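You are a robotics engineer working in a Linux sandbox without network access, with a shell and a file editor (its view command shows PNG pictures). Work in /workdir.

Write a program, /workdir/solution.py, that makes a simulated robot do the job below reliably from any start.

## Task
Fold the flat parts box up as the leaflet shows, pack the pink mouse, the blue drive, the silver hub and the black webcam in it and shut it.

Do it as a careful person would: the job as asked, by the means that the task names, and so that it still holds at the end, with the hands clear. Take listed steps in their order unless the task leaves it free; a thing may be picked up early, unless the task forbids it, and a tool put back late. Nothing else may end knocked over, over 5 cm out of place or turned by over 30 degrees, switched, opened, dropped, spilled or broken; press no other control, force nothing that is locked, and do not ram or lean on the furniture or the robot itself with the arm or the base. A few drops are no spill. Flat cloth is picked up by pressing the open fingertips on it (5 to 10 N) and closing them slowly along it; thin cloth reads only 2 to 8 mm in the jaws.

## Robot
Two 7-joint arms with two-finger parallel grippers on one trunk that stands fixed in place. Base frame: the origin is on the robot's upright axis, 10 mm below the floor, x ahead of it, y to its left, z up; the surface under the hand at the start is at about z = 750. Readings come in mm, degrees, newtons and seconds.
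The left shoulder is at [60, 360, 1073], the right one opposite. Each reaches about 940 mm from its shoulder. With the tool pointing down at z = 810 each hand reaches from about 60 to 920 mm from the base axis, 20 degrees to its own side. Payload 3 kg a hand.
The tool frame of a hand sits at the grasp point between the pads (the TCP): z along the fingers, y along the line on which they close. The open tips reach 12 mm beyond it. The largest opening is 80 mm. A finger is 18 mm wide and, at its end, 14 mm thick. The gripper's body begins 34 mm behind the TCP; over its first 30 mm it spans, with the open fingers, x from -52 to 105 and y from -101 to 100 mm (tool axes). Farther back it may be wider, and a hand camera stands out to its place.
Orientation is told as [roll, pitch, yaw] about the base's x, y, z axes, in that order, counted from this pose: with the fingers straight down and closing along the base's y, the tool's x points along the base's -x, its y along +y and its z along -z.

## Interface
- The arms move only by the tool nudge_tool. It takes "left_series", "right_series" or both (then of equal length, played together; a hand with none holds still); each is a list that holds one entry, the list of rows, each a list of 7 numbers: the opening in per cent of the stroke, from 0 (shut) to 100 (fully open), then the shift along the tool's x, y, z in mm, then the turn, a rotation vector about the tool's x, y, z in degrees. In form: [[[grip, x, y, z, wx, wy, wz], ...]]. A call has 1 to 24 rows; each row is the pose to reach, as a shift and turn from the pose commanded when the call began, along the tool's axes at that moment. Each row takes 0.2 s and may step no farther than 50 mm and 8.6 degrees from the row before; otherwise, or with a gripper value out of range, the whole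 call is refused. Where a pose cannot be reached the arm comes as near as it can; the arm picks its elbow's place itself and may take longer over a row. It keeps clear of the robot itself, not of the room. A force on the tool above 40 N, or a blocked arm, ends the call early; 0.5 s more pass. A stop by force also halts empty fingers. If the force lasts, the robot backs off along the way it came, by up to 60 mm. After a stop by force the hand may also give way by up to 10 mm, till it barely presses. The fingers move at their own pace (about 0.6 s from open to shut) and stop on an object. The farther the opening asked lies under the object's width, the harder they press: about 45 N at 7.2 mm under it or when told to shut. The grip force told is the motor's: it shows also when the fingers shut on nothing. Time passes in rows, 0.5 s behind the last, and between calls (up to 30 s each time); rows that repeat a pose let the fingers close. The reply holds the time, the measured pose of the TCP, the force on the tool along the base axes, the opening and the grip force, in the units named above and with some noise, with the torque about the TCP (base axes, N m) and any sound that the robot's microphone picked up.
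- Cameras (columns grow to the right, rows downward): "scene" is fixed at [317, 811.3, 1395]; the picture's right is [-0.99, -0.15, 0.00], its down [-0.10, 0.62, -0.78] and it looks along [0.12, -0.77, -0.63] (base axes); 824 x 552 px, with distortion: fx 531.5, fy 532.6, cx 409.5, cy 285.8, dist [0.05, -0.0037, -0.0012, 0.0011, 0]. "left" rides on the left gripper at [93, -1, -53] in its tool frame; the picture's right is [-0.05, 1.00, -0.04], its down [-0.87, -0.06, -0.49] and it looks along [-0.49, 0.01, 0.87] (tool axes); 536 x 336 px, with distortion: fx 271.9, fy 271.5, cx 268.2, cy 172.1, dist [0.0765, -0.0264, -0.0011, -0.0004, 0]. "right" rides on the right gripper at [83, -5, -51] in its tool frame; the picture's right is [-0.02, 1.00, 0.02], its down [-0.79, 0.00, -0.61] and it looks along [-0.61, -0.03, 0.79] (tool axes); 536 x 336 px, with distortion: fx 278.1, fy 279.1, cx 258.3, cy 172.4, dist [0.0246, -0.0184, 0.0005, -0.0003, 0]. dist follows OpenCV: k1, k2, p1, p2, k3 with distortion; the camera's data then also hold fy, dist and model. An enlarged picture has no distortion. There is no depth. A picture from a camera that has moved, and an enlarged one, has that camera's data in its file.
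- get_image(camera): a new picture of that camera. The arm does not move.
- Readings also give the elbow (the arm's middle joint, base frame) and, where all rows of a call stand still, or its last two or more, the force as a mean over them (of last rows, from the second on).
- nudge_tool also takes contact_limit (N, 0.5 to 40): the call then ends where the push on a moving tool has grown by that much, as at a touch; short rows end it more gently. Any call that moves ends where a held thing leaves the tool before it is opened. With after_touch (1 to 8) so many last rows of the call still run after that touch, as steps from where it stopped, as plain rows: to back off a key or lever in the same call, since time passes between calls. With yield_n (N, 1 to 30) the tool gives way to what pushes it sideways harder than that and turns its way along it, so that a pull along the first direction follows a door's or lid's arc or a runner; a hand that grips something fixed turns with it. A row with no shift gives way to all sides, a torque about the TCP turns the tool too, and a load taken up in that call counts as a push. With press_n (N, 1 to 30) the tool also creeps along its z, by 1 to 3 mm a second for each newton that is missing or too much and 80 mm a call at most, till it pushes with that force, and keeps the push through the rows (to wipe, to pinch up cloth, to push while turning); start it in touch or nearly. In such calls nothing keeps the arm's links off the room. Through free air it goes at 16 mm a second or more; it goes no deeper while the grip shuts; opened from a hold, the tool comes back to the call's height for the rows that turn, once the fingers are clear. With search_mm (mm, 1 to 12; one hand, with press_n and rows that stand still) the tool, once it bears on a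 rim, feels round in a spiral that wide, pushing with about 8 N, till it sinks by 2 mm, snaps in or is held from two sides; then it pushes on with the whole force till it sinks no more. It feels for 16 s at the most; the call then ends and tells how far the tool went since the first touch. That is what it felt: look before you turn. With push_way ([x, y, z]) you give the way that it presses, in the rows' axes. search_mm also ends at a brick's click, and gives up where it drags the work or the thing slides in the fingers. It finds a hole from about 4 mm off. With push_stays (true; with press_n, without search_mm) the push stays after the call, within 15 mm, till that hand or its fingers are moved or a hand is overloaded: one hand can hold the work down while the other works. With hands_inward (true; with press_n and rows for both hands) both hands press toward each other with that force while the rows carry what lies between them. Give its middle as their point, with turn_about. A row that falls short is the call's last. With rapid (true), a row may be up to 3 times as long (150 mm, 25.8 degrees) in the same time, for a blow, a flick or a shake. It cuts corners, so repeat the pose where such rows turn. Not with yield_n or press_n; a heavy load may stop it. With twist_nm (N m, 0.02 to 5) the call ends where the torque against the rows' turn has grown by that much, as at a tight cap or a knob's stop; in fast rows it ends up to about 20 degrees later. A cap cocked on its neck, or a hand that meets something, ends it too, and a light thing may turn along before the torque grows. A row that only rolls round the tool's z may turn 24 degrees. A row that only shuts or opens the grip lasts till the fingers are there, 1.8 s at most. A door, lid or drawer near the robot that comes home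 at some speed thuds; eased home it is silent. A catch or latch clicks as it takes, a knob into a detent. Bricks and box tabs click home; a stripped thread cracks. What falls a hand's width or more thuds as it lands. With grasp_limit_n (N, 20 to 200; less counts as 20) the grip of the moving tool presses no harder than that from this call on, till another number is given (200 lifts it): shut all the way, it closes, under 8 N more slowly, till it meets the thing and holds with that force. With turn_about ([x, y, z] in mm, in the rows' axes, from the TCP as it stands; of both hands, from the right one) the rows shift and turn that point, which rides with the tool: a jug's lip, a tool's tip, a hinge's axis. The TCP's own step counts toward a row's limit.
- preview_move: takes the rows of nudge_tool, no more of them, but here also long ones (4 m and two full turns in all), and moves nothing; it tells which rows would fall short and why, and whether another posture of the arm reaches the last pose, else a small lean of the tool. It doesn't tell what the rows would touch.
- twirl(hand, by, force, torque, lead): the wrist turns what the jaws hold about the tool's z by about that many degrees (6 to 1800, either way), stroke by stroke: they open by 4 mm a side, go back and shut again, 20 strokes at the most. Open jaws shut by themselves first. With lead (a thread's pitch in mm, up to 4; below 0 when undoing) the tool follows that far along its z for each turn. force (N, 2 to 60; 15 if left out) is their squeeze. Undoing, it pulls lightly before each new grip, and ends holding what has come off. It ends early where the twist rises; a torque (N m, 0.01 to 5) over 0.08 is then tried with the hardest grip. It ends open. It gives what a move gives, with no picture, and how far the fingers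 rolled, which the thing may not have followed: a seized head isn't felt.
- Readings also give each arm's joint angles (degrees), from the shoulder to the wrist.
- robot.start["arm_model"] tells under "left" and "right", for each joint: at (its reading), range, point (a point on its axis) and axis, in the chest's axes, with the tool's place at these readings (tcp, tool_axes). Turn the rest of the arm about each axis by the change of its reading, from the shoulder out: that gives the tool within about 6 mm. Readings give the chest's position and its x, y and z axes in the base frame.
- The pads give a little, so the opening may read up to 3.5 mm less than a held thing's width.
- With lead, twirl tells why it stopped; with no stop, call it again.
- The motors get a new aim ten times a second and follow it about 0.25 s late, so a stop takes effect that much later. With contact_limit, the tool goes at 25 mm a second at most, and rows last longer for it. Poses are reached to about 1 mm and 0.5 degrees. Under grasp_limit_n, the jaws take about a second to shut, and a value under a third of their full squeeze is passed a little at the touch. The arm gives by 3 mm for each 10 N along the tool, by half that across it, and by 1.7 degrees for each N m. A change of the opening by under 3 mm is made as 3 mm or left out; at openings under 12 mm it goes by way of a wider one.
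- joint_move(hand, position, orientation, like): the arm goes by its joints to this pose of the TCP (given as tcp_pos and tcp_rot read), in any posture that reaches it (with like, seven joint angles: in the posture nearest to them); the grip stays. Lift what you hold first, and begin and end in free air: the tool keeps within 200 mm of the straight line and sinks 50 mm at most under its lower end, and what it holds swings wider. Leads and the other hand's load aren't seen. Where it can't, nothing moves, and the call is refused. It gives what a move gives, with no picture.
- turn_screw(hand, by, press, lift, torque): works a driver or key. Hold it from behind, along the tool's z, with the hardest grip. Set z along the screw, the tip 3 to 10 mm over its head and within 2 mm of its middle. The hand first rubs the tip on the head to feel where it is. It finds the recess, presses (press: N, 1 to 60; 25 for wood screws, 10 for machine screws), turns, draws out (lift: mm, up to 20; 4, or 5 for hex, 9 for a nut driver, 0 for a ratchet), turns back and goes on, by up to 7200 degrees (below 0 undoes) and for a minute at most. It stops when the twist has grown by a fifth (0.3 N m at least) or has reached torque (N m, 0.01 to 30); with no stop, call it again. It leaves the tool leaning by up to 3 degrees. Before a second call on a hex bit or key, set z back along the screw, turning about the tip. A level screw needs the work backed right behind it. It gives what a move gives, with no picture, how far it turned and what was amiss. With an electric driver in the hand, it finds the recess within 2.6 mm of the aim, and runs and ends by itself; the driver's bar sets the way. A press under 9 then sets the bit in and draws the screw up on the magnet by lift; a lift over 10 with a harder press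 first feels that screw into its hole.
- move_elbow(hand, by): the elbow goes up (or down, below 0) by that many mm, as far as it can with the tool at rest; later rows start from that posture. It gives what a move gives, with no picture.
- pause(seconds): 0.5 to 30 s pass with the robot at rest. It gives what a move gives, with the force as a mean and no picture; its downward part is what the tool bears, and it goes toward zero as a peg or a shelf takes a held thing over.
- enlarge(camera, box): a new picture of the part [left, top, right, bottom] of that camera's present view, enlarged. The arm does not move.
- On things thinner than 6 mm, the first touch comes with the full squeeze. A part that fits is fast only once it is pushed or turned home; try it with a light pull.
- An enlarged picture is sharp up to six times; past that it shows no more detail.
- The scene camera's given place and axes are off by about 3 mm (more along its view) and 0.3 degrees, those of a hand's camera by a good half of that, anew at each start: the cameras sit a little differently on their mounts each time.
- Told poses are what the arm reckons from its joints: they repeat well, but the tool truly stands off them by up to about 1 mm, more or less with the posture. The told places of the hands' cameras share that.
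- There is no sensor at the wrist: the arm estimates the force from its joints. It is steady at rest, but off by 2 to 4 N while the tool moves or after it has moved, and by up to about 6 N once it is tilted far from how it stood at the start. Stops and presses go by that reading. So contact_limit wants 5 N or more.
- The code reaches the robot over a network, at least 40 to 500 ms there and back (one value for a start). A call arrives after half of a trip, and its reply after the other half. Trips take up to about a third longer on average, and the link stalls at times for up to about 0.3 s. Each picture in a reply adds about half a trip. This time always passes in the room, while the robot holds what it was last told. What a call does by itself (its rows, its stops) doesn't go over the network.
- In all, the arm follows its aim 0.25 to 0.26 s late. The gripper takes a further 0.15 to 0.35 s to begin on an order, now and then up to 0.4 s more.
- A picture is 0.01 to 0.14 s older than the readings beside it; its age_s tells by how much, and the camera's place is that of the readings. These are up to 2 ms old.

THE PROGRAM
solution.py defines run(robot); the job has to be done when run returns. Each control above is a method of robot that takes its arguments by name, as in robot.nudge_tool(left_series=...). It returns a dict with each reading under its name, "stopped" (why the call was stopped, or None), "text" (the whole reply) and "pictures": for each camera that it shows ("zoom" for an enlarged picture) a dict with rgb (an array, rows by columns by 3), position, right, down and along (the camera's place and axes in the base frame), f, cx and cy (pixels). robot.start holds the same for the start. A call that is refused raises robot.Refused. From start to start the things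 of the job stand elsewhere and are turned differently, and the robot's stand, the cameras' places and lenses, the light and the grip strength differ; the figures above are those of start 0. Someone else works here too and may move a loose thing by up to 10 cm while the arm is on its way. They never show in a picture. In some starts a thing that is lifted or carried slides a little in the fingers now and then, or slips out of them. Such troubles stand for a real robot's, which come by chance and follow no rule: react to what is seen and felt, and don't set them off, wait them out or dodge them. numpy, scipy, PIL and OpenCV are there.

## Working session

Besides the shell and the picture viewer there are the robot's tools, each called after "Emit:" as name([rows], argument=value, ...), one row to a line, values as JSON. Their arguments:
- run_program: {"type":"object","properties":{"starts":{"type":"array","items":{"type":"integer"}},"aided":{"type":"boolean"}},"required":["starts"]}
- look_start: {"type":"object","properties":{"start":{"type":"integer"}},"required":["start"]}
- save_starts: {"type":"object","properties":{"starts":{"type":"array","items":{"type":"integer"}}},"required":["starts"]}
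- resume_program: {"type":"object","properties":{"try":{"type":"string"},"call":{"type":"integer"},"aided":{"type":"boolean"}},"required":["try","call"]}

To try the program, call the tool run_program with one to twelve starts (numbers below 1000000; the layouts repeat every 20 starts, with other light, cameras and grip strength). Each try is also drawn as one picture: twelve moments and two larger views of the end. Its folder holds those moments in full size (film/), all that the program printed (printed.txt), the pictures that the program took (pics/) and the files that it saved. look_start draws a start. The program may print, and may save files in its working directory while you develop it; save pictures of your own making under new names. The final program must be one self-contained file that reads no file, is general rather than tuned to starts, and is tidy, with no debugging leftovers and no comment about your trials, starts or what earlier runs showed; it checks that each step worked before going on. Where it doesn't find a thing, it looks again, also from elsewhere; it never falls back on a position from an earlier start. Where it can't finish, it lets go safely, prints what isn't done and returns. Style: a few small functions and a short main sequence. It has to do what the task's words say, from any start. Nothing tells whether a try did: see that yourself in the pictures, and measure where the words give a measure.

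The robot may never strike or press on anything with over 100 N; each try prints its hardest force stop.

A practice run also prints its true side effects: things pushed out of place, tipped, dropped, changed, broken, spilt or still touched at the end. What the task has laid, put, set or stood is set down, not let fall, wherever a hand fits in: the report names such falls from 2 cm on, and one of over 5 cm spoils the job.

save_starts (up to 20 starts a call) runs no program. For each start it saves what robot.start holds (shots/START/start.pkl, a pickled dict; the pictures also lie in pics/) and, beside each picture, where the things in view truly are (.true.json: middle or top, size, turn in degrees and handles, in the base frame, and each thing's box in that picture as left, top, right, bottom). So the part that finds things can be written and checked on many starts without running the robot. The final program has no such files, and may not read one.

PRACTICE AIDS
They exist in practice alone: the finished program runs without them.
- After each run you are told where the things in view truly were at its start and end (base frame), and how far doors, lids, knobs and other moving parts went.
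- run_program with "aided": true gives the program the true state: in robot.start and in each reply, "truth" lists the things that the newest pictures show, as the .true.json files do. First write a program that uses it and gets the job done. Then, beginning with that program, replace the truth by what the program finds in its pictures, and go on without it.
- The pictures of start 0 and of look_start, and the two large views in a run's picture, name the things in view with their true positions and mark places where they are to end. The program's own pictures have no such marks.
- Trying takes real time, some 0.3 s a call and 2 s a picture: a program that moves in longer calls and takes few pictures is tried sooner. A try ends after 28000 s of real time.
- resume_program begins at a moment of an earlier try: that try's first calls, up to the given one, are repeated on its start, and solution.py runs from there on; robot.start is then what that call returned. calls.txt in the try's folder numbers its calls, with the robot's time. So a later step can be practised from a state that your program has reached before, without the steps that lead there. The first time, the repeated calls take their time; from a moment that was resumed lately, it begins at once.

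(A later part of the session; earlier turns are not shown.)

```bash
cd /workdir && cat src/10_geometry.py src/20_blank.py src/30_arm.py
```

```text
"""Fold the flat parts box, pack the four things in it and shut it.

Lengths are in mm and angles in degrees. The box frame has its origin on the table under the
middle of the box's floor, y toward the lid and z up.
"""
import re
from collections import namedtuple
from contextlib import suppress
from functools import cached_property
from itertools import cycle, islice, product, tee

import cv2
import numpy as np
from scipy import ndimage
from scipy.optimize import least_squares
from scipy.spatial.distance import cdist
from scipy.spatial.transform import Rotation


class Trouble(Exception):
    """A step did not work out."""


# ---------------------------------------------------------------- geometry

def vec(*values):
    return np.array(values, float)


X, Y, UP = np.eye(3)
TOOL_DOWN = np.diag([-1.0, 1.0, -1.0])
TIP, FINGER, OPEN = 12.0, 13.0, 80.0  # tips beyond the TCP, their thickness, widest opening
Pose = namedtuple("Pose", "p R gap")


def turn(axis, angle):
    return Rotation.from_rotvec(np.multiply.outer(angle, axis), degrees=True).as_matrix()


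def heading(angle):
    return vec(np.cos(np.radians(angle)), np.sin(np.radians(angle)), 0)


def azimuth(v):
    return np.degrees(np.arctan2(v[..., 1], v[..., 0]))


def half_turns_off(angle):
    """The angle, brought between -90 and 90 by half turns."""
    return (angle + 90) % 180 - 90


def norm(v):
    return np.linalg.norm(v, axis=-1)


def along(corners, spacing):
    """Points along the line through the corners."""
    corners = np.asarray(corners, float)
    return np.vstack([np.linspace(a, b, int(norm(b - a) / spacing) + 2)
                      for a, b in zip(corners, corners[1:])])


def square_grid(reach, spacing):
    steps = np.arange(-reach, reach + spacing / 2, spacing)
    return np.dstack(np.meshgrid(steps, steps, 0))


def box_distance(points, low, high):
    """Signed distance of points from an axis-aligned box."""
    out = np.maximum(np.subtract(low, points), np.subtract(points, high))
    return norm(np.maximum(out, 0)) + np.minimum(out.max(-1), 0)


def tool(camera, lean=0, toward=0):
    """Tool axes: fingers down, camera toward one azimuth, wrist leaning toward another."""
    return turn(heading(toward + 90), lean) @ turn(UP, camera - 180) @ TOOL_DOWN


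def tips(point, R, gap, side=None):
    """The pose with the middle of the fingertips at the point or, given a side (an azimuth),
    the gripping edge of the fingertip on that side."""
    y = 0 if side is None else gap / 2 * np.sign(R[:, 1] @ heading(side))
    return Pose(point - R @ vec(0, y, TIP), R, gap)


def tip_of(pose):
    return pose.p + TIP * pose.R[:, 2]


def shifted(pose, by):
    return pose._replace(p=pose.p + by)


def swung(pivot, axis, angle):
    """The frame that is turned about the line through the pivot."""
    return Frame(pivot - turn(axis, angle) @ pivot, R=turn(axis, angle))


class Frame:
    """A place with its axes."""

    def __init__(self, origin, yaw=0.0, R=None):
        self.origin, self.R = np.array(origin, float), turn(UP, yaw) if R is None else R
        self.yaw = azimuth(self.R[:, 0])

    def to_base(self, points):
        return np.asarray(points, float) @ self.R.T + self.origin

    def to_local(self, points):
        return (np.asarray(points, float) - self.origin) @ self.R

    def place(self, pose):
        return Pose(self.to_base(pose.p), self.R @ pose.R, pose.gap)

    def relative(self, pose):
        return Pose(self.to_local(pose.p), self.R.T @ pose.R, pose.gap)

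    def moved(self, x, y, yaw, z=0.0):
        return Frame(self.origin + (x, y, z), self.yaw + yaw)

    def distance(self, other, radius):
        """How far a point that far from the origin lies from its place in the other frame."""
        return norm(other.origin - self.origin) + radius * norm(other.R[:, 0] - self.R[:, 0])


# ---------------------------------------------------------------- the blank

CARD, WALL = 3.0, 45.0  # its thickness, and the height of the box's walls
Panel = namedtuple("Panel", "parent outward hinge outline")


def mirrored(half):
    return half + [(-x, y) for x, y in reversed(half)]


def cut_blank():
    """The panels as they lie flat: parent, azimuth away from it, place of the crease, outline."""
    panels = {
        "floor": Panel(None, 0, 0, mirrored([(101.5, -81.5), (101.5, 81.5)])),
        "front wall": Panel("floor", -90, 81.5, mirrored([(102.5, -126.5), (102.5, -81.5)])),
        "wall top": Panel("front wall", -90, 126.5, mirrored([(98.5, -133.3), (98.5, -126.5)])),
        "inner wall": Panel("wall top", -90, 133.3, mirrored([(95.5, -175.3), (98.5, -133.3)])),
        "back wall": Panel("floor", 90, 81.5, mirrored([(101, 81.5), (101, 126.5)])),
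        "lid": Panel("back wall", 90, 126.5, mirrored([(97.2, 126.5), (97.2, 279.3)])),
        "flap": Panel("lid", 90, 279.3, mirrored([(91.5, 279.3), (80, 315.5)])),
    }
    for side, sign, outward in (("right", 1, 0), ("left", -1, 180)):
        for name, parent, way, hinge, outline in (
            ("side", "floor", outward, 101.5,
             [(101.5, -78.3), (146.5, -78.3), (146.5, 78.3), (101.5, 78.3)]),
            ("back ear", f"{side} side", 90, 78.3,
             [(104, 78.3), (144.5, 78.3), (144.5, 110), (134.5, 130), (104, 130)]),
            ("front ear", f"{side} side", -90, 78.3,
             [(104, -136.5), (134, -136.5), (144, -116), (144, -78.3), (104, -78.3)]),
            ("wing", "lid", outward, 97.2,
             [(97.2, 131.5), (106, 134), (118, 146), (133.2, 172), (133.2, 258), (97.2, 272)]),
        ):
            panels[f"{side} {name}"] = Panel(parent, way, hinge,
                                             [(sign * x, y) for x, y in outline][::sign])
    return panels


PANELS = cut_blank()
COVER = ("back wall", "lid", "left wing", "right wing", "flap")  # still free once the tray is locked


def folded(name, angles, points=None):
    """Where points of a panel (its outline if none are given) are at these crease angles."""
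    points = np.array(PANELS[name].outline if points is None else points, float)
    if points.shape[1] == 2:
        points = np.column_stack([points, np.full(len(points), CARD / 2)])
    while (panel := PANELS[name]).parent:
        pivot = heading(panel.outward) * panel.hinge + UP * CARD / 2
        points = (points - pivot) @ turn(heading(panel.outward - 90), angles.get(name, 0)).T + pivot
        name = panel.parent
    return points


def edges(angles, spacing=12):
    """Points along the edges of all panels."""
    outlines = [folded(name, angles) for name in PANELS]
    return np.vstack([along([*corners, corners[0]], spacing) for corners in outlines])


def standing_edges(angles):
    points = edges(angles)
    return points[points[:, 2] > 2 * CARD]


def faces(angles):
    """The outlines of both faces of all panels."""
    both = [folded(name, angles, [(*corner, z) for z in (0, CARD) for corner in panel.outline])
            for name, panel in PANELS.items()]
    return [face for corners in both for face in np.split(corners, 2)]



# ---------------------------------------------------------------- the arms

HAND_BOXES = [((-22, -101, -60), (22, 101, -34)), ((-32, -101, -140), (32, 101, -60)),
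              ((-52, -40, -80), (-20, 40, -40)), ((20, -12, -95), (80, 12, -55))]
FINGER_BOXES = [((-9, 0, -7), (9, FINGER, TIP)), ((-10, 4, -16), (10, 20, -7)),
                ((-11, 8, -34), (11, 26, -16))]


class Arm:
    """One arm: a model of its links, and the calls that move it. Poses are in the box frame."""

    def __init__(self, cell, name):
        start = cell.robot.start
        self.cell, self.robot, self.name = cell, cell.robot, name
        self.model = {key: np.array(value) for key, value in start["arm_model"][name].items()}
        self.chest = vec(*start["chest position"])
        self.shoulder = self.chest + self.model["point"][0]
        self.sign = self.model["axis"][0][2]
        self.commanded = hand = cell.box.place(self.measured())
        self.camera = (start["pictures"][name]["position"] - hand.p) @ hand.R
        self.mount = np.zeros(7)  # the camera's error: shift, turn, and pixels lost at an edge
        self.white = None         # the table's colour in that camera

    @property
    def aim(self):
        return self.cell.box.relative(self.commanded)

    @aim.setter
    def aim(self, pose):
        self.commanded = self.cell.box.place(pose)

    def read(self, key):
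        return np.array(self.cell.reply[f"{self.name}_{key}"], float)

    def measured(self):
        R = Rotation.from_euler("xyz", self.read("tcp_rot"), degrees=True).as_matrix() @ TOOL_DOWN
        return self.cell.box.relative(Pose(self.read("tcp_pos"), R, float(self.read("finger_gap"))))

    def force(self):
        return self.read("contact_force") @ self.cell.box.R

    def joints(self):
        return self.read("joint angles")

    def links(self, q):
        """Joint points, joint axes, tool place and tool axes for rows of joint angles."""
        R, shift, points, axes = np.tile(np.eye(3), (len(q), 1, 1)), self.chest, [], []
        model = self.model
        for axis, point, angle in zip(model["axis"], model["point"], (q - model["at"]).T):
            points.append(R @ point + shift)
            axes.append(R @ axis)
            R = R @ turn(axis, angle)
            shift = points[-1] - R @ point
        return np.array(points), np.array(axes), R @ model["tcp"] + shift, R @ model["tool_axes"].T

    def solve(self, poses, swivel=0.0):
        """Joint angles for the poses, and the degrees to spare before a joint's limit."""
        p, R, _ = map(np.array, zip(*map(self.cell.box.place, poses)))
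        q = np.tile(vec(0, 15, 0, 120, 0, 50, 0), (len(p), 1))
        bearing = azimuth(p - 200 * R[:, :, 2] - self.shoulder)
        q[:, 0], q[:, 2] = self.sign * bearing - 0.8 * swivel, swivel
        q[:, 6] = self.sign * (bearing - azimuth(R[:, :, 0]) + 180)
        liked = q.copy()
        for pull in [0.6] * 9 + [0] * 3:
            points, axes, at, now = self.links(q)
            error = np.hstack([(p - at) / 300, np.cross(now, R, axis=1).sum(2) / 2])[..., None]
            J = np.dstack([np.cross(axes, at - points) / 300, axes]).transpose(1, 2, 0)
            Jt = J.transpose(0, 2, 1)
            step = np.radians((liked - q) * (0, 0, pull, 0, pull, 0, 0))[..., None]
            step = (step + Jt @ np.linalg.solve(J @ Jt + 1e-4 * np.eye(6), error - J @ step))[..., 0]
            q += np.degrees(step / np.maximum(1, 2 * np.abs(step).max(1, keepdims=True)))
        q[:, 6] = (q[:, 6] + 225) % 360 - 225
        low, high = self.model["range"].T
        low = np.maximum(low, (-180, -180, -180, 35, -180, -180, -360))  # the elbow stays bent
        spare = np.minimum(q - low, high - q).min(1)
        return q, np.where(norm(error[..., 0]) < 0.003, spare, -90)

    def balls(self, q):
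        """The arm as balls (centres, radii): first its foot, last its hand."""
        (_, shoulder, _, elbow, wrist, _, flange), axes, p, R = self.links(np.atleast_2d(q))
        x, y, z = R.transpose(2, 0, 1)
        upper, fore = self.sign * axes[2], self.sign * axes[4]
        balls = [(shoulder - UP * d, r) for d, r in ((290, 90), (200, 68), (120, 64))]
        balls += [(shoulder + axes[1] * d, 62) for d in (-60, 60)]
        balls += [(shoulder + upper * d, 60) for d in (130, 235)]
        balls += [(elbow + axes[3] * d, 58) for d in (-55, 55)]
        balls += [(wrist - fore * d + axes[5] * s, r) for d, s, r in (
            (295, 0, 58), (220, 0, 58), (175, 45, 45), (130, 72, 35), (90, 82, 35), (50, 88, 36),
            (0, 82, 50), (0, 35, 50), (0, -5, 50))]
        balls += [(flange - z * d, 48) for d in (145, 107, 71, 35)]
        balls += [(p - z * d + y * s, r) for d, r in ((120, 30), (88, 34), (58, 27))
                  for s in (-77, -38, 0, 38, 77)]
        balls += [(p - z * 62 - x * 28 + y * s, 27) for s in (-25, 25)]
        balls += [(p + R @ (self.camera - (3, 0, 8)), 26)]
        return np.stack([ball[0] for ball in balls], 1), vec(*[ball[1] for ball in balls])

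    def clearance(self, pose, q, card, things):
        """How far the hand and the forearm stay from points on the card and on things,
        and the fingers from the latter."""
        points = np.vstack([card, things, UP * 1e4])
        local = (points - pose.p) @ pose.R
        boxes = HAND_BOXES + [(self.camera - (22, 18, 26), self.camera + (15, 18, 10))]
        gaps = [box_distance(local, *box).min() for box in boxes]
        local[:, 1] = np.abs(local[:, 1]) - pose.gap / 2
        gaps += [box_distance(local[len(card):], *box).min() for box in FINGER_BOXES]
        centres, radii = self.balls(q)
        return min(*gaps, (cdist(self.cell.box.to_base(points), centres[0]) - radii)[:, :22].min())

    def jump(self, pose, q):
        """Go to the pose by the joints."""
        p, R, _ = self.cell.box.place(pose)
        angles = Rotation.from_matrix(R @ TOOL_DOWN).as_euler("xyz", degrees=True)
        try:
            self.cell.reply = self.robot.joint_move(hand=self.name, position=p.tolist(),
                                                    orientation=angles.tolist(), like=q.tolist())
        except self.robot.Refused as refusal:
            raise Trouble(f"the {self.name} arm finds no way: {refusal}") from None
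        self.aim = pose._replace(gap=self.aim.gap)
        self.check()

    def move(self, *poses, step=30, settle=0, **options):
        """Go through the poses in straight lines, at most step mm a row. Card that slides out
        of the fingers does not end the move."""
        path = [self.aim]
        for pose in poses:
            last = path[-1]
            swing = Rotation.from_matrix(last.R.T @ pose.R).as_rotvec(degrees=True)
            count = int(max(norm(pose.p - last.p) / step, norm(swing) / 6)) + 1
            path += [Pose(last.p + (pose.p - last.p) * t, last.R @ turn(swing, t), pose.gap)
                     for t in np.arange(1, count + 1) / count]
        path = path[1:] + path[-1:] * settle
        while path:
            part, path, (p, R, _) = path[:24], path[24:], self.aim
            rows = vec(*[(np.clip(100 * pose.gap / OPEN, 0, 100), *(pose.p - p) @ R,
                          *Rotation.from_matrix(R.T @ pose.R).as_rotvec(degrees=True)) for pose in part])
            self.cell.reply = self.robot.nudge_tool(**{f"{self.name}_series": [rows.tolist()]}, **options)
            self.aim = part[-1]
            if slid := re.search(r"row (\d+).*left the tool", self.cell.reply["stopped"] or ""):
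                self.sync()
                return self.move(*part[min(int(slid[1]), len(part)) - 1:], *path, step=step, **options)
            self.check()

    def check(self):
        reply = self.cell.reply
        if reply["stopped"] or "out of reach" in reply["text"]:
            self.sync()
            raise Trouble(f"the {self.name} arm {reply['stopped'] or 'does not reach'}")

    def sync(self):
        """Take the measured pose as the commanded one; right after a stop and in free air."""
        self.aim = self.measured()._replace(gap=self.aim.gap)

    def grip(self, gap, **options):
        self.move(self.aim._replace(gap=gap), settle=1, **options)

    def press(self, way, force, *poses, **options):
        """Push that way with that force while going through the poses."""
        self.move(*poses, press_n=force, push_way=(way @ self.aim.R).tolist(), **options)

    def back_off(self, *shifts, step=20):
        """Leave a contact by these shifts, one after the other."""
        self.move(*[shifted(self.aim, by) for by in np.cumsum(shifts, 0)], step=step)
        self.sync()
```

```bash
cd /workdir && cat src/40_plan.py
```

```text
# ---------------------------------------------------------------- keeping clear

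LEAFLET_HALF, LEAFLET_HEIGHT, LEAFLET_SLOPE = 210.0, 265.0, 54.0
ARM_MARGIN, LEAFLET_MARGIN, AMPLE = 22.0, 6.0, 20.0
VIEW_HEIGHT = 230.0
SWIVELS = vec(0, -30, 30, -55, 55)

# A way to do something: poses to go through, the card's edges at each of them (or at all of
# them), and what else tells this way from the others.
Way = namedtuple("Way", "arm poses card how", defaults=(None, None))


class Cell:
    """The two arms and what is known about the table."""

    def __init__(self, robot):
        self.robot, self.reply = robot, robot.start
        self.box = Frame((0, 0, 745))             # the plain table frame until the box is found
        self.angles = dict.fromkeys(PANELS, 0.0)  # how far each panel is folded
        self.leaflet = Frame((1e4, 0, 0))         # the middle of its foot, with x pointing into it
        self.things = {}                          # frames of the loose things
        self.table = None                         # on its near edge, with x pointing into it
        self.arms = self.left, self.right = Arm(self, "left"), Arm(self, "right")

    def other(self, arm):
        return self.right if arm is self.left else self.left


def leaflet_distance(cell, points):
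    x, y, z = np.moveaxis(cell.leaflet.to_local(points), -1, 0)
    cos, sin, _ = heading(LEAFLET_SLOPE)
    face = np.maximum.reduce([z * cos - x * sin, z - LEAFLET_HEIGHT, -x])
    beside = np.abs(y) - LEAFLET_HALF
    return np.where(beside > 0, np.hypot(np.maximum(face, 0), beside), face)


def room(cell, arm, q, others):
    """For rows of joint angles, the mm to spare from the leaflet, the table, the arm's own
    foot and the other arm in those postures."""
    (centres, radii), (theirs, their_radii) = arm.balls(q), cell.other(arm).balls(others)
    apart = np.min([(cdist(centres.reshape(-1, 3), balls) - their_radii).min(1) for balls in theirs], 0)
    spare = [leaflet_distance(cell, centres) - radii - LEAFLET_MARGIN,
             2 * (centres[:, 3:22, 2] - radii[3:22] - cell.box.origin[2]),
             apart.reshape(len(centres), -1) - radii - ARM_MARGIN]
    spare += [norm(centres[:, 15:] - centres[:, [k]]) - radii[15:] - radii[k] - 10 for k in range(5)]
    return np.min([part.min(1) for part in spare], 0)


def travel(cell, arm, pose, swivel=0.0):
    """Take the hand through free air to the pose, by a detour if the direct way is tight."""
    start, end = arm.joints(), arm.solve([pose], swivel)[0][0]
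    lowest = cell.box.origin[2] + min(arm.aim.p[2], pose.p[2]) - 12

    def spare_along(a, b):
        t = np.linspace(0, 1, 13)[:, None, None]
        path = (a * (1 - t) + b * t).reshape(-1, 7)
        return np.minimum(room(cell, arm, path, cell.other(arm).joints()),
                          2 * (arm.links(path)[2][:, 2] - lowest)).reshape(13, -1)

    direct = spare_along(start, end)
    enough = min(direct[0, 0], direct[-1, 0], AMPLE) - 3
    if direct.min() < enough:
        detours = [Pose(p + vec(dx, -arm.sign * dy, dz) @ cell.box.R, cell.box.R.T @ R, pose.gap)
                   for p, R in product((arm.aim.p, pose.p), arm.links(np.linspace(start, end, 5))[3])
                   for dx, dy, dz in product((-80, 0, 80), (0, 70, 160), (20, 110))]
        via, spare = arm.solve(detours)
        spare = np.min([spare_along(start, via).min(0), spare_along(via, end).min(0), 3 * spare], 0)
        best = np.argmax(np.minimum(spare, enough) - (norm(via - start) + norm(via - end)) / 200)
        if max(spare[best], direct.min()) < min(enough, -8):
            raise Trouble(f"the {arm.name} arm has no clear way")
        if spare[best] > direct.min():
            arm.jump(detours[best], via[best])
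    arm.jump(pose, end)


def safe_height(cell):
    """The height at which the fingertips pass over the card and see it well."""
    return standing_edges(cell.angles)[:, 2].max(initial=70) + 40


def rise(cell, arm, height=None):
    """Lift the fingertips straight up to a safe height."""
    missing = (height or safe_height(cell)) - tip_of(arm.measured())[2]
    if missing > 3:
        arm.back_off(UP * missing)


def let_go(cell, arm):
    if arm.aim.gap < 32:
        arm.grip(32)
    rise(cell, arm)


def withdraw(cell):
    """Open and lift both hands, whatever they were doing."""
    for arm in cell.arms[::-1]:
        with suppress(Trouble):
            let_go(cell, arm)


def attempt(cell, step, *arguments, tries=4):
    """Do the step; where it goes wrong, take the hands off and begin it again."""
    for remaining in reversed(range(tries)):
        try:
            return step(cell, *arguments)
        except Trouble as trouble:
            print(f"{step.__name__}: {trouble}")
            withdraw(cell)
            if not remaining:
                raise


def overhead(cell, arm, x, y, height):
    """The pose over a place in the base frame, with the camera looking away from the robot."""
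    return tips(cell.box.to_local((x, y, cell.box.origin[2] + height)), tool(180 - cell.box.yaw),
                arm.aim.gap)


def parking(cell, arm):
    return overhead(cell, arm, 440, -arm.sign * 520, 280)


def stand_by(cell, arm):
    """Take the arm to its own side, out of the other one's way."""
    if norm(parking(cell, arm).p - arm.aim.p) > 30:
        rise(cell, arm)
        travel(cell, arm, parking(cell, arm))


def hovering(cell, pose):
    return shifted(pose, UP * max(0, safe_height(cell) - tip_of(pose)[2]))


def upright(pose, height=0):
    """The pose with the fingers straight down over the same point, at least that high."""
    x, y, z = tip_of(pose)
    return tips(vec(x, y, max(z, height)), tool(azimuth(pose.R[:, 0])), pose.gap)


def rate(cell, way, alone, things, helper):
    """How well the arm goes that way (-inf: not at all), with the best swivel of its elbow and
    the pose to begin from."""
    arm, other, above = way.arm, cell.other(way.arm), hovering(cell, way.poses[0])
    others = other.solve([parking(cell, other)])[0] if alone else other.joints()
    path = [upright(above, VIEW_HEIGHT), upright(above)] * alone + [above, *way.poses]
    q, spare = arm.solve(path * len(SWIVELS), np.repeat(SWIVELS, len(path)))
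    spare = np.minimum(room(cell, arm, q, others), 3 * (spare - 2)).reshape(len(SWIVELS), -1).min(1)
    q = q.reshape(len(SWIVELS), -1, 7)
    spare = np.minimum(spare.clip(max=AMPLE), 85 - np.abs(np.diff(q, axis=1)).max((1, 2)))
    cards = way.card or [standing_edges(cell.angles)]
    for k in np.flatnonzero(spare > -8):
        spare[k] = min(spare[k], 4 * min(map(arm.clearance, way.poses, q[k, -len(way.poses):],
                                             cycle(cards), cycle([things]))))
    scores = np.where(spare > -8, spare - np.abs(SWIVELS) / 12, -np.inf)
    if helper:
        scores += room(cell, arm, q[:, -1], other.solve(helper)[0]).clip(max=5)
    return scores.max(), SWIVELS[np.argmax(scores)], path[0]


def reach(cell, ways, alone=True, touching=None, helper=()):
    """Choose one of the ways, of equal ones the first, and take its hand over its first pose.
    Unless the other hand is needed where it is, that one makes room. Helper tells poses that
    the other hand is to take while this one stays at the way's end."""
    things = cell.box.to_local(thing_points(cell, but=touching))
    scores, swivels, begins = zip(*[rate(cell, way, alone, things, helper) for way in ways])
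    best = int(np.argmax(scores - np.linspace(0, 8, len(ways))))
    if scores[best] == -np.inf:
        raise Trouble("no hand finds room")
    arm = ways[best].arm
    if alone:
        stand_by(cell, cell.other(arm))
    rise(cell, arm)
    travel(cell, arm, begins[best], swivels[best])
    return ways[best]


def descend(cell, arm, pose, **options):
    """Come down to the pose from over it, with the fingers set before."""
    arm.move(hovering(cell, pose))
    arm.grip(pose.gap)
    arm.move(shifted(pose, UP * 25), step=20, **options)
    arm.move(pose, step=8, **options)
```

```bash
cd /workdir && cat src/45_sight.py src/46_things.py src/50_look.py
```

```text
# ---------------------------------------------------------------- pictures

CARD_BROWN = 0.22
MOUNT_SPREAD = vec(1, 1, 2, 0.12, 0.12, 0.12, 0.5)


class View:
    """A picture of a hand's camera, without distortion, and where it was taken from."""

    def __init__(self, arm):
        picture = arm.robot.get_image(camera=arm.name)["pictures"][arm.name]
        self.arm = arm
        self.K = vec((picture["f"], 0, picture["cx"]),
                     (0, picture.get("fy", picture["f"]), picture["cy"]), (0, 0, 1))
        self.told = Frame(picture["position"],
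                          R=vec(picture["right"], picture["down"], picture["along"]).T)
        self.mount(arm.mount)
        rgb, dist = np.float32(picture["rgb"]), np.float32(picture.get("dist", np.zeros(5)))
        self.colour = np.log(cv2.undistort(cv2.GaussianBlur(rgb, (0, 0), 1), self.K, dist) + 6)
        self.seen = np.uint8(cv2.undistort(np.ones(rgb.shape[:2]), self.K, dist) > 0.99)
        self.mask_robot()
        if arm.white is None:
            arm.white = self.table_colour()

    def mask_robot(self):
        hand, other = self.arm.cell.box.place(self.arm.measured()), self.arm.cell.other(self.arm)
        for sign in (-1, 1):
            finger = [(x, sign * (hand.gap / 2 + y), z) for x in (-14, 14)
                      for y, z in ((-4, 16), (18, 16), (31, -30), (-4, -30))]
            pixels = np.int32(self.project(hand.p + finger @ hand.R.T))
            cv2.fillConvexPoly(self.seen, cv2.convexHull(pixels), 0)
        centres, radii = other.balls(other.joints())
        centres = self.camera.to_local(centres[0])
        grazing = np.sqrt(np.maximum(norm(centres) ** 2 - (radii + 6) ** 2, 1))
        self.seen[(self.rays @ centres.T > grazing).any(2)] = 0

    def table_colour(self):
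        table = (650, 0, self.arm.cell.box.origin[2]) + square_grid(220, 5) * (1, 2, 1)
        colours = np.dstack([self.sample(part * self.seen, table) for part in cv2.split(self.colour)])
        return np.median(colours[(np.ptp(colours, axis=2) < 0.25) & (colours[..., 1] > 4)], 0)

    def mount(self, error):
        """Correct the camera's told place by a shift and a turn along its own axes."""
        self.camera = Frame(self.told.to_base(error[:3]), R=self.told.R @ turn(error[3:6], 1))

    def project(self, points):
        rays = self.camera.to_local(points) @ self.K.T
        return rays[..., :2] / np.maximum(rays[..., 2:], 1)

    def sample(self, layer, points, outside=0):
        rows_columns = np.moveaxis(self.project(points), -1, 0)[::-1]
        return ndimage.map_coordinates(layer, rows_columns, float, order=1, cval=outside)

    @cached_property
    def rays(self):
        """The direction of each pixel in the camera's axes."""
        rays = np.dstack([*np.indices(self.seen.shape)[::-1], np.ones(self.seen.shape)])
        rays = rays @ np.linalg.inv(self.K).T
        return rays / norm(rays)[..., None]

    @cached_property
    def tint(self):
        """Brightness, red over green and green over blue, as logarithms against the table."""
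        red, green, blue = np.moveaxis(self.colour - self.arm.white, -1, 0)
        return green, red - green, green - blue

    @cached_property
    def card(self):
        """1 where the picture shows card, -1 where it shows something else, 0 where nothing."""
        _, reddish, yellowish = self.tint
        brown = reddish + yellowish - 2 * np.maximum(reddish - yellowish - 0.1, 0)
        return np.where(cv2.medianBlur(np.float32(brown), 5) > CARD_BROWN, 1, -1) * self.seen

    @cached_property
    def off_card(self):
        """The signed distance in pixels from the edge of the card."""
        outside, inside = (ndimage.distance_transform_edt(part) for part in (self.card < 1, self.card > -1))
        return cv2.GaussianBlur(outside - inside + self.card / 2, (0, 0), 1)


def covered(eye, outlines, points):
    """Which points lie, seen from the eye, within one of the convex outlines."""
    within = np.zeros(len(points), bool)
    for rays in (corners - eye for corners in outlines):
        walls = np.cross(rays, np.roll(rays, -1, 0))
        within |= ((points - eye) @ walls.T * (walls @ rays.mean(0)) > 0).all(1)
    return within


def silhouette(eye, outlines, spacing):
    """Points on the silhouette of the outlines, as mixtures of their corners, and the ways
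    outward from them."""
    corners, mixtures, ways = np.vstack(outlines), [], []
    for own in np.split(np.eye(len(corners)), np.cumsum(list(map(len, outlines[:-1])))):
        for a, b in zip(own, np.roll(own, -1, 0)):
            edge, spoke = (b - a) @ corners, (a - own.mean(0)) @ corners
            way, count = spoke - edge * (spoke @ edge) / (edge @ edge), int(norm(edge) / spacing) + 1
            mixtures += [a + (b - a) * (k + 0.5) / count for k in range(count)]
            ways += [way / norm(way)] * count
    points, ways = mixtures @ corners, np.array(ways)
    free = ~(covered(eye, outlines, points + 0.2 * ways) | covered(eye, outlines, points + 6 * ways))
    return np.array(mixtures)[free], ways[free]


def search(views, outlines, frame, reach, swing):
    """The place within that reach and swing where the outlines best match the card in view."""
    rims = [silhouette(frame.to_local(view.camera.origin), outlines, 25) for view in views]
    while reach > 4:
        steps, band = np.linspace(-reach, reach, 31 if reach > 40 else 9), np.clip(reach / 2, 4, 14)
        shifts = vec(*product(steps, steps, [0]))
        yaws = np.linspace(-swing, swing, max(7, int(swing / 6) * 2 + 1))
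        scores = -np.add.outer(np.abs(yaws) * 3, norm(shifts)) / 1000
        for (k, yaw), (view, (mixtures, ways)) in product(enumerate(yaws), zip(views, rims)):
            points = mixtures @ np.vstack(outlines)
            inner, outer = (view.sample(view.card, frame.moved(0, 0, yaw).to_base(points + by * ways)
                                        + shifts[:, None]) for by in (-band, band))
            scores[k] += (np.maximum(inner, 0) * np.maximum(-outer, 0) + np.minimum(inner, 0) / 2).sum(1)
        k, n = np.unravel_index(scores.argmax(), scores.shape)
        frame = frame.moved(*shifts[n, :2], yaws[k])
        reach, swing = 1.3 * (steps[1] - steps[0]), 1.3 * (yaws[1] - yaws[0])
    return frame


def misfit(view, outlines, frame):
    """A function that tells, for outlines and a frame near the given ones, by how many pixels
    the points of the silhouette miss the card's edge."""
    def points(shape, place):
        return mixtures @ place.to_base(np.vstack(shape))

    mixtures, _ = silhouette(frame.to_local(view.camera.origin), outlines, 5)
    well_seen = cv2.erode(view.seen, np.ones((13, 13)), borderValue=0)
    mixtures = mixtures[view.sample(well_seen, points(outlines, frame)) > 0.5]
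    return lambda *near: view.sample(view.off_card, points(*near), 9) - view.arm.mount[6]


def locate(views, outlines, frame, reach, swing):
    """The frame nearby that fits best, and the share of the silhouette that then fits."""
    frame = search(views, outlines, frame, reach, swing)
    misses = [misfit(view, outlines, frame) for view in views]
    result = least_squares(
        lambda x: np.concatenate([x / (8, 8, 3), *[miss(outlines, frame.moved(*x)) for miss in misses]]),
        np.zeros(3), loss="cauchy")
    return frame.moved(*result.x), np.sum(np.abs(result.fun[3:]) < 2 + reach / 60) / max(len(result.fun), 60)


def coverage(view, outlines, frame):
    """The pixels of card, less the other pixels, within the outlines."""
    within = np.zeros_like(view.seen)
    for corners in outlines:
        cv2.fillConvexPoly(within, np.int32(8 * view.project(frame.to_base(corners))), 1, shift=3)
    return view.card[within > 0].sum()


def gauge(views, frame, angles, name, candidates):
    """Of these angles for a crease, the one that the pictures speak for."""
    def merit(angle):
        outlines = faces({**angles, name: angle})
        return sum(coverage(view, outlines, frame) for view in views) - 3 * abs(angle - angles[name])

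    return max([angles[name], *candidates], key=merit)


def refine(views, frame, angles, names):
    """The box's frame and those crease angles fitted finely, and the share that then fits."""
    def changed(x):
        return {**angles, **{name: angles[name] + by for name, by in zip(names, x[3:])}}

    def residuals(x):
        outlines = faces(changed(x))
        return np.concatenate([x / spread, *[miss(outlines, frame.moved(*x[:3])) for miss in misses]])

    misses, spread = [misfit(view, faces(angles), frame) for view in views], [8, 8, 3] + [3] * len(names)
    result = least_squares(residuals, np.zeros(len(spread)), loss="cauchy", ftol=1e-3, max_nfev=25)
    return frame.moved(*result.x[:3]), changed(result.x), np.mean(np.abs(result.fun) < 2)


def match_box(views, frame, angles, loose):
    """Fit the box to the views from a place and crease angles that are about right, except for
    those of the loose panels."""
    def fit_from(place, guess):
        for name in free:
            guess[name] = gauge(views, place, guess, name, guess[name] + vec(-14, -8, -3, 3, 8, 14))
        return refine(views, *refine(views, place, guess, free)[:2], free)

    free = [name for name in (COVER if angles["inner wall"] else PANELS) if angles[name] or name in loose]
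    for name in loose:
        every = range(-45 if "ear" in name else 0, 106, 4)
        angles = {**angles, name: gauge(views, frame, angles, name, every)}
    places = frame, search(views, faces(angles), frame, 24, 8)
    return max((fit_from(place, dict(angles)) for place in places), key=lambda fit: fit[2])


def calibrate(cell, views):
    """Fit the flat blank's place and both cameras' mounts to pictures from several sides."""
    blank = faces({})
    misses = [misfit(view, blank, cell.box) for view in views]

    def residuals(x):
        cell.left.mount, cell.right.mount = mounts = x[3:].reshape(2, -1)
        for view in views:
            view.mount(view.arm.mount)
        return np.concatenate([*mounts / MOUNT_SPREAD, *[miss(blank, cell.box.moved(*x[:3])) for miss in misses]])

    x = np.zeros(17)
    for loss in ("soft_l1", "cauchy"):
        x = least_squares(residuals, x, loss=loss, max_nfev=40).x
    if np.mean(np.abs(residuals(x)) < 2) < 0.7:
        raise Trouble("the blank's pictures do not agree")
    cell.box = cell.box.moved(*x[:3])


# ---------------------------------------------------------------- the loose things

# A kind of thing: its usual size, the level at which its looks are matched, how much a pixel is
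# like it, its shape within a window (half sizes), and its place in the box.
Kind = namedtuple("Kind", "size level likeness shape window place")
THINGS = {
    "pink mouse": Kind(
        vec(92, 54, 31), 14, lambda view: 3 * (view.tint[1] - view.tint[2]) - 0.3,
        lambda x, y: np.hypot(x / 46, y / 27) < 1, (58, 39), Frame((-50, -20, CARD), 133)),
    "blue drive": Kind(
        vec(75, 45, 17), 9, lambda view: ndimage.binary_fill_holes(view.tint[1] + view.tint[2] < -0.26),
        lambda x, y: (x < 40) & (y < 24), (52, 35), Frame((-21, 48, CARD), 0)),
    "silver hub": Kind(  # known by its row of four dark ports
        vec(88, 30, 18), 18, lambda view: 1.5 * ndimage.black_tophat(view.colour[..., 0], 15),
        lambda x, y: (x < 36) & (np.abs(x % 19 - 9.5) < 3.5) & (y < 7), (40, 12),
        Frame((56, 24, CARD), 117)),
    "black webcam": Kind(
        vec(72, 31, 26), 13, lambda view: -2 * (view.colour - view.arm.white).max(2) - 0.9,
        lambda x, y: (x < 39) & (y < 16), (54, 32), Frame((21, -25, CARD), 134)),
}
LIKE_ENOUGH = 0.75


def thing_points(cell, but=None):
    """Points on the tops of the loose things."""
    grid = square_grid(1, 0.25) * 0.54 + 1.08 * UP
    tops = [frame.to_base(grid * THINGS[name].size) for name, frame in cell.things.items() if name != but]
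    return np.reshape(tops, (-1, 3))


def spot(view, name, around, reach):
    """How well the thing matches the picture within that reach of a point, and where it does."""
    kind, grid, patch = THINGS[name], around + square_grid(reach + 60, 2), square_grid(60, 2)
    likeness = view.sample(np.clip(kind.likeness(view), 0.0, 1.0) * (view.card < 0), grid + UP * kind.level)
    blobs, _ = ndimage.label(likeness > 0.3)
    too_long = [False] + [max(blobs[part].shape) > 75 for part in ndimage.find_objects(blobs)]
    likeness[np.array(too_long)[blobs]] = 0
    ripple = np.indices(likeness.shape).sum(0) % 2 * 0.06  # keeps faint marks from matching
    picture, best = np.float32(ndimage.gaussian_filter(likeness, 1) + ripple), (0, None)
    for yaw in range(0, 180, 3):
        x, y, _ = np.moveaxis(np.abs(Frame((0, 0, 0), yaw).to_local(patch)), -1, 0)
        window = np.float32((x < kind.window[0]) & (y < kind.window[1]))
        pattern = ndimage.gaussian_filter(np.float32(kind.shape(x, y)), 1.2)
        scores = cv2.matchTemplate(picture, pattern, cv2.TM_CCOEFF_NORMED, mask=window)
        _, score, _, (column, row) = cv2.minMaxLoc(scores)
        if score > best[0]:
            best = score, Frame(grid[row + len(patch) // 2, column + len(patch) // 2], yaw)
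    return best


# ---------------------------------------------------------------- looking

LOOKOUTS = [(350, -200), (350, 200), (560, -150), (560, 200), (400, -20), (420, -380)]
LOOKOUT_HEIGHT = 330
LEAFLET_DRAWINGS = [  # its brown drawings, as (along the foot, up the slope)
    [(158, 54), (96, 90), (46, 54), (116, 20)], [(-74, 86), (-132, 86), (-132, 18), (-74, 18)],
    [(-110, 140), (-160, 170), (-194, 144), (-144, 116)]]


def lookouts(cell):
    """Pictures of the table from one place after another."""
    for x, y in LOOKOUTS:
        arm = cell.left if y > 0 else cell.right
        reach(cell, [Way(arm, [overhead(cell, arm, x, y, LOOKOUT_HEIGHT)])])
        yield View(arm)


def find_outlines(name, views, outlines, guess, swing):
    """Look for the outlines in more and more of the views."""
    seen = [next(views)]
    for view in views:
        seen.append(view)
        frame, share = locate(seen, outlines, guess, 260, swing)
        if share > 0.5:
            return frame
    raise Trouble(f"the {name} is nowhere to be seen")


def find_box(cell, views):
    guess = Frame((540, 150, cell.box.origin[2]))
    cell.box = find_outlines("box", views, faces(cell.angles), guess, 90)


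def find_leaflet(cell, views):
    cos, sin, _ = heading(LEAFLET_SLOPE)
    drawings = [vec(*[(up * cos, y, up * sin) for y, up in corners]) for corners in LEAFLET_DRAWINGS]
    cell.leaflet = find_outlines("leaflet", views, drawings, Frame((780, 100, cell.box.origin[2])), 40)


def find_thing(cell, name, views):
    for view in views:
        score, frame = spot(view, name, vec(580, 0, cell.box.origin[2]), 420)
        if score > LIKE_ENOUGH and leaflet_distance(cell, frame.origin + UP * 20) > 0:
            cell.things[name] = frame
            return
    raise Trouble(f"the {name} is nowhere to be seen")


def track(cell, name, views):
    """Find the thing again in the views; failing that, from elsewhere. Tells whether they show it."""
    last = cell.things[name]
    for view in views:
        score, frame = spot(view, name, last.origin, 120)
        if score > LIKE_ENOUGH:
            cell.things[name] = Frame(frame.origin, last.yaw + half_turns_off(frame.yaw - last.yaw))
            return True
    find_thing(cell, name, lookouts(cell))
    return False


def find_table_edge(cell, views):
    """The line on the robot's side of the box that has table on one side and not on the other."""
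    def tints(view, points):
        return np.dstack([view.sample(np.where(view.seen, part, np.nan), points, np.nan)
                          for part in view.tint]) / (0.25, 0.06, 0.06)

    def scores(yaw):
        lines = middles[:, None] + np.outer(np.arange(-450, 450, 8), heading(yaw + 90))
        for view in views:
            inner, outer = (np.mean([tints(view, lines + side * by * heading(yaw)) for by in (4, 8)], 0)
                            for side in (1, -1))
            telling = (norm(inner) < 1.3) & (outer[..., 1:].sum(2) < 4)
            yield np.where(telling, np.clip(norm(inner - outer) - 0.4, 0, 0.6), 0).sum(1)

    middles = cell.box.origin - np.outer(np.arange(80, cell.box.origin[0] - 230, 4), X)
    yaws = np.arange(-24, 25)
    k, n = np.unravel_index(np.argmax([sum(scores(yaw)) for yaw in yaws]), (len(yaws), len(middles)))
    cell.table = Frame(middles[n], yaws[k])


def feel_table(cell):
    """Find the table's height by touching the blank."""
    arm, (near,), *_ = reach(cell, [Way(cell.left, [tips(UP * 24, tool(camera), 40)])
                                    for camera in (90, 180)])
    arm.move(near, step=20)
    arm.press(-UP, 9, settle=22)
    if arm.force()[2] < 5:
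        raise Trouble("the table is not to be felt")
    cell.box = cell.box.moved(0, 0, 0, tip_of(arm.measured())[2] - CARD)


def views_of_blank(cell):
    for arm, middle, cameras in ((cell.left, (0, 60, 230), (0, 90, 180, -90)),
                                 (cell.right, (0, -20, 230), (180, -90, 0))):
        for camera in cameras:
            with suppress(Trouble):
                reach(cell, [Way(arm, [tips(middle + back * heading(camera), tool(camera), OPEN)])
                             for back in (80, 0)])
                yield View(arm)


def survey(cell):
    """Find the blank, the leaflet and the things."""
    for arm in cell.arms:
        rise(cell, arm, LOOKOUT_HEIGHT)
    views = iter(tee(lookouts(cell), 5 + len(THINGS)))
    find_box(cell, next(views))
    find_leaflet(cell, next(views))
    feel_table(cell)
    find_box(cell, next(views))
    find_leaflet(cell, next(views))
    around = [*islice(next(views), 2), *views_of_blank(cell)]
    calibrate(cell, around)
    find_table_edge(cell, around)
    for name in THINGS:
        find_thing(cell, name, next(views))


def views_over(cell, way):
    """Pictures from high over the way's first pose, where the hand is, and from nearer to it."""
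    high = View(way.arm)
    way.arm.move(upright(hovering(cell, way.poses[0])), settle=1)
    return [View(way.arm), high]


def look(cell, views, *loose):
    """Find the box again in the views, with its crease angles; failing that, from elsewhere.
    Tells whether it is about where it was expected."""
    expected = cell.box
    frame, angles, share = match_box(views, expected, cell.angles, loose)
    if share < 0.55:
        find_box(cell, lookouts(cell))
        return False
    cell.box, cell.angles = frame, angles
    return expected.distance(frame, 150) < 20


def approach(cell, ways, *loose, helper=()):
    """Like reach, with a look at the box from over the first pose."""
    for _ in range(4):
        way = reach(cell, ways, helper=helper)
        if look(cell, views_over(cell, way), *loose):
            return way
    raise Trouble("the box is not where it seemed")


def confirm(cell, arm, name, least):
    """See that the panel stays folded by at least that angle."""
    panel = PANELS[name]
    middle = folded(name, cell.angles).mean(0) * (1, 1, 0) + UP * safe_height(cell)
    ways = [Way(hand, [tips(middle, tool(panel.outward + by), OPEN)])
            for hand, by in product((arm, cell.other(arm)), (90, -90))]
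    approach(cell, ways, name)
    if cell.angles[name] < least:
        raise Trouble(f"the {name} springs back")
```

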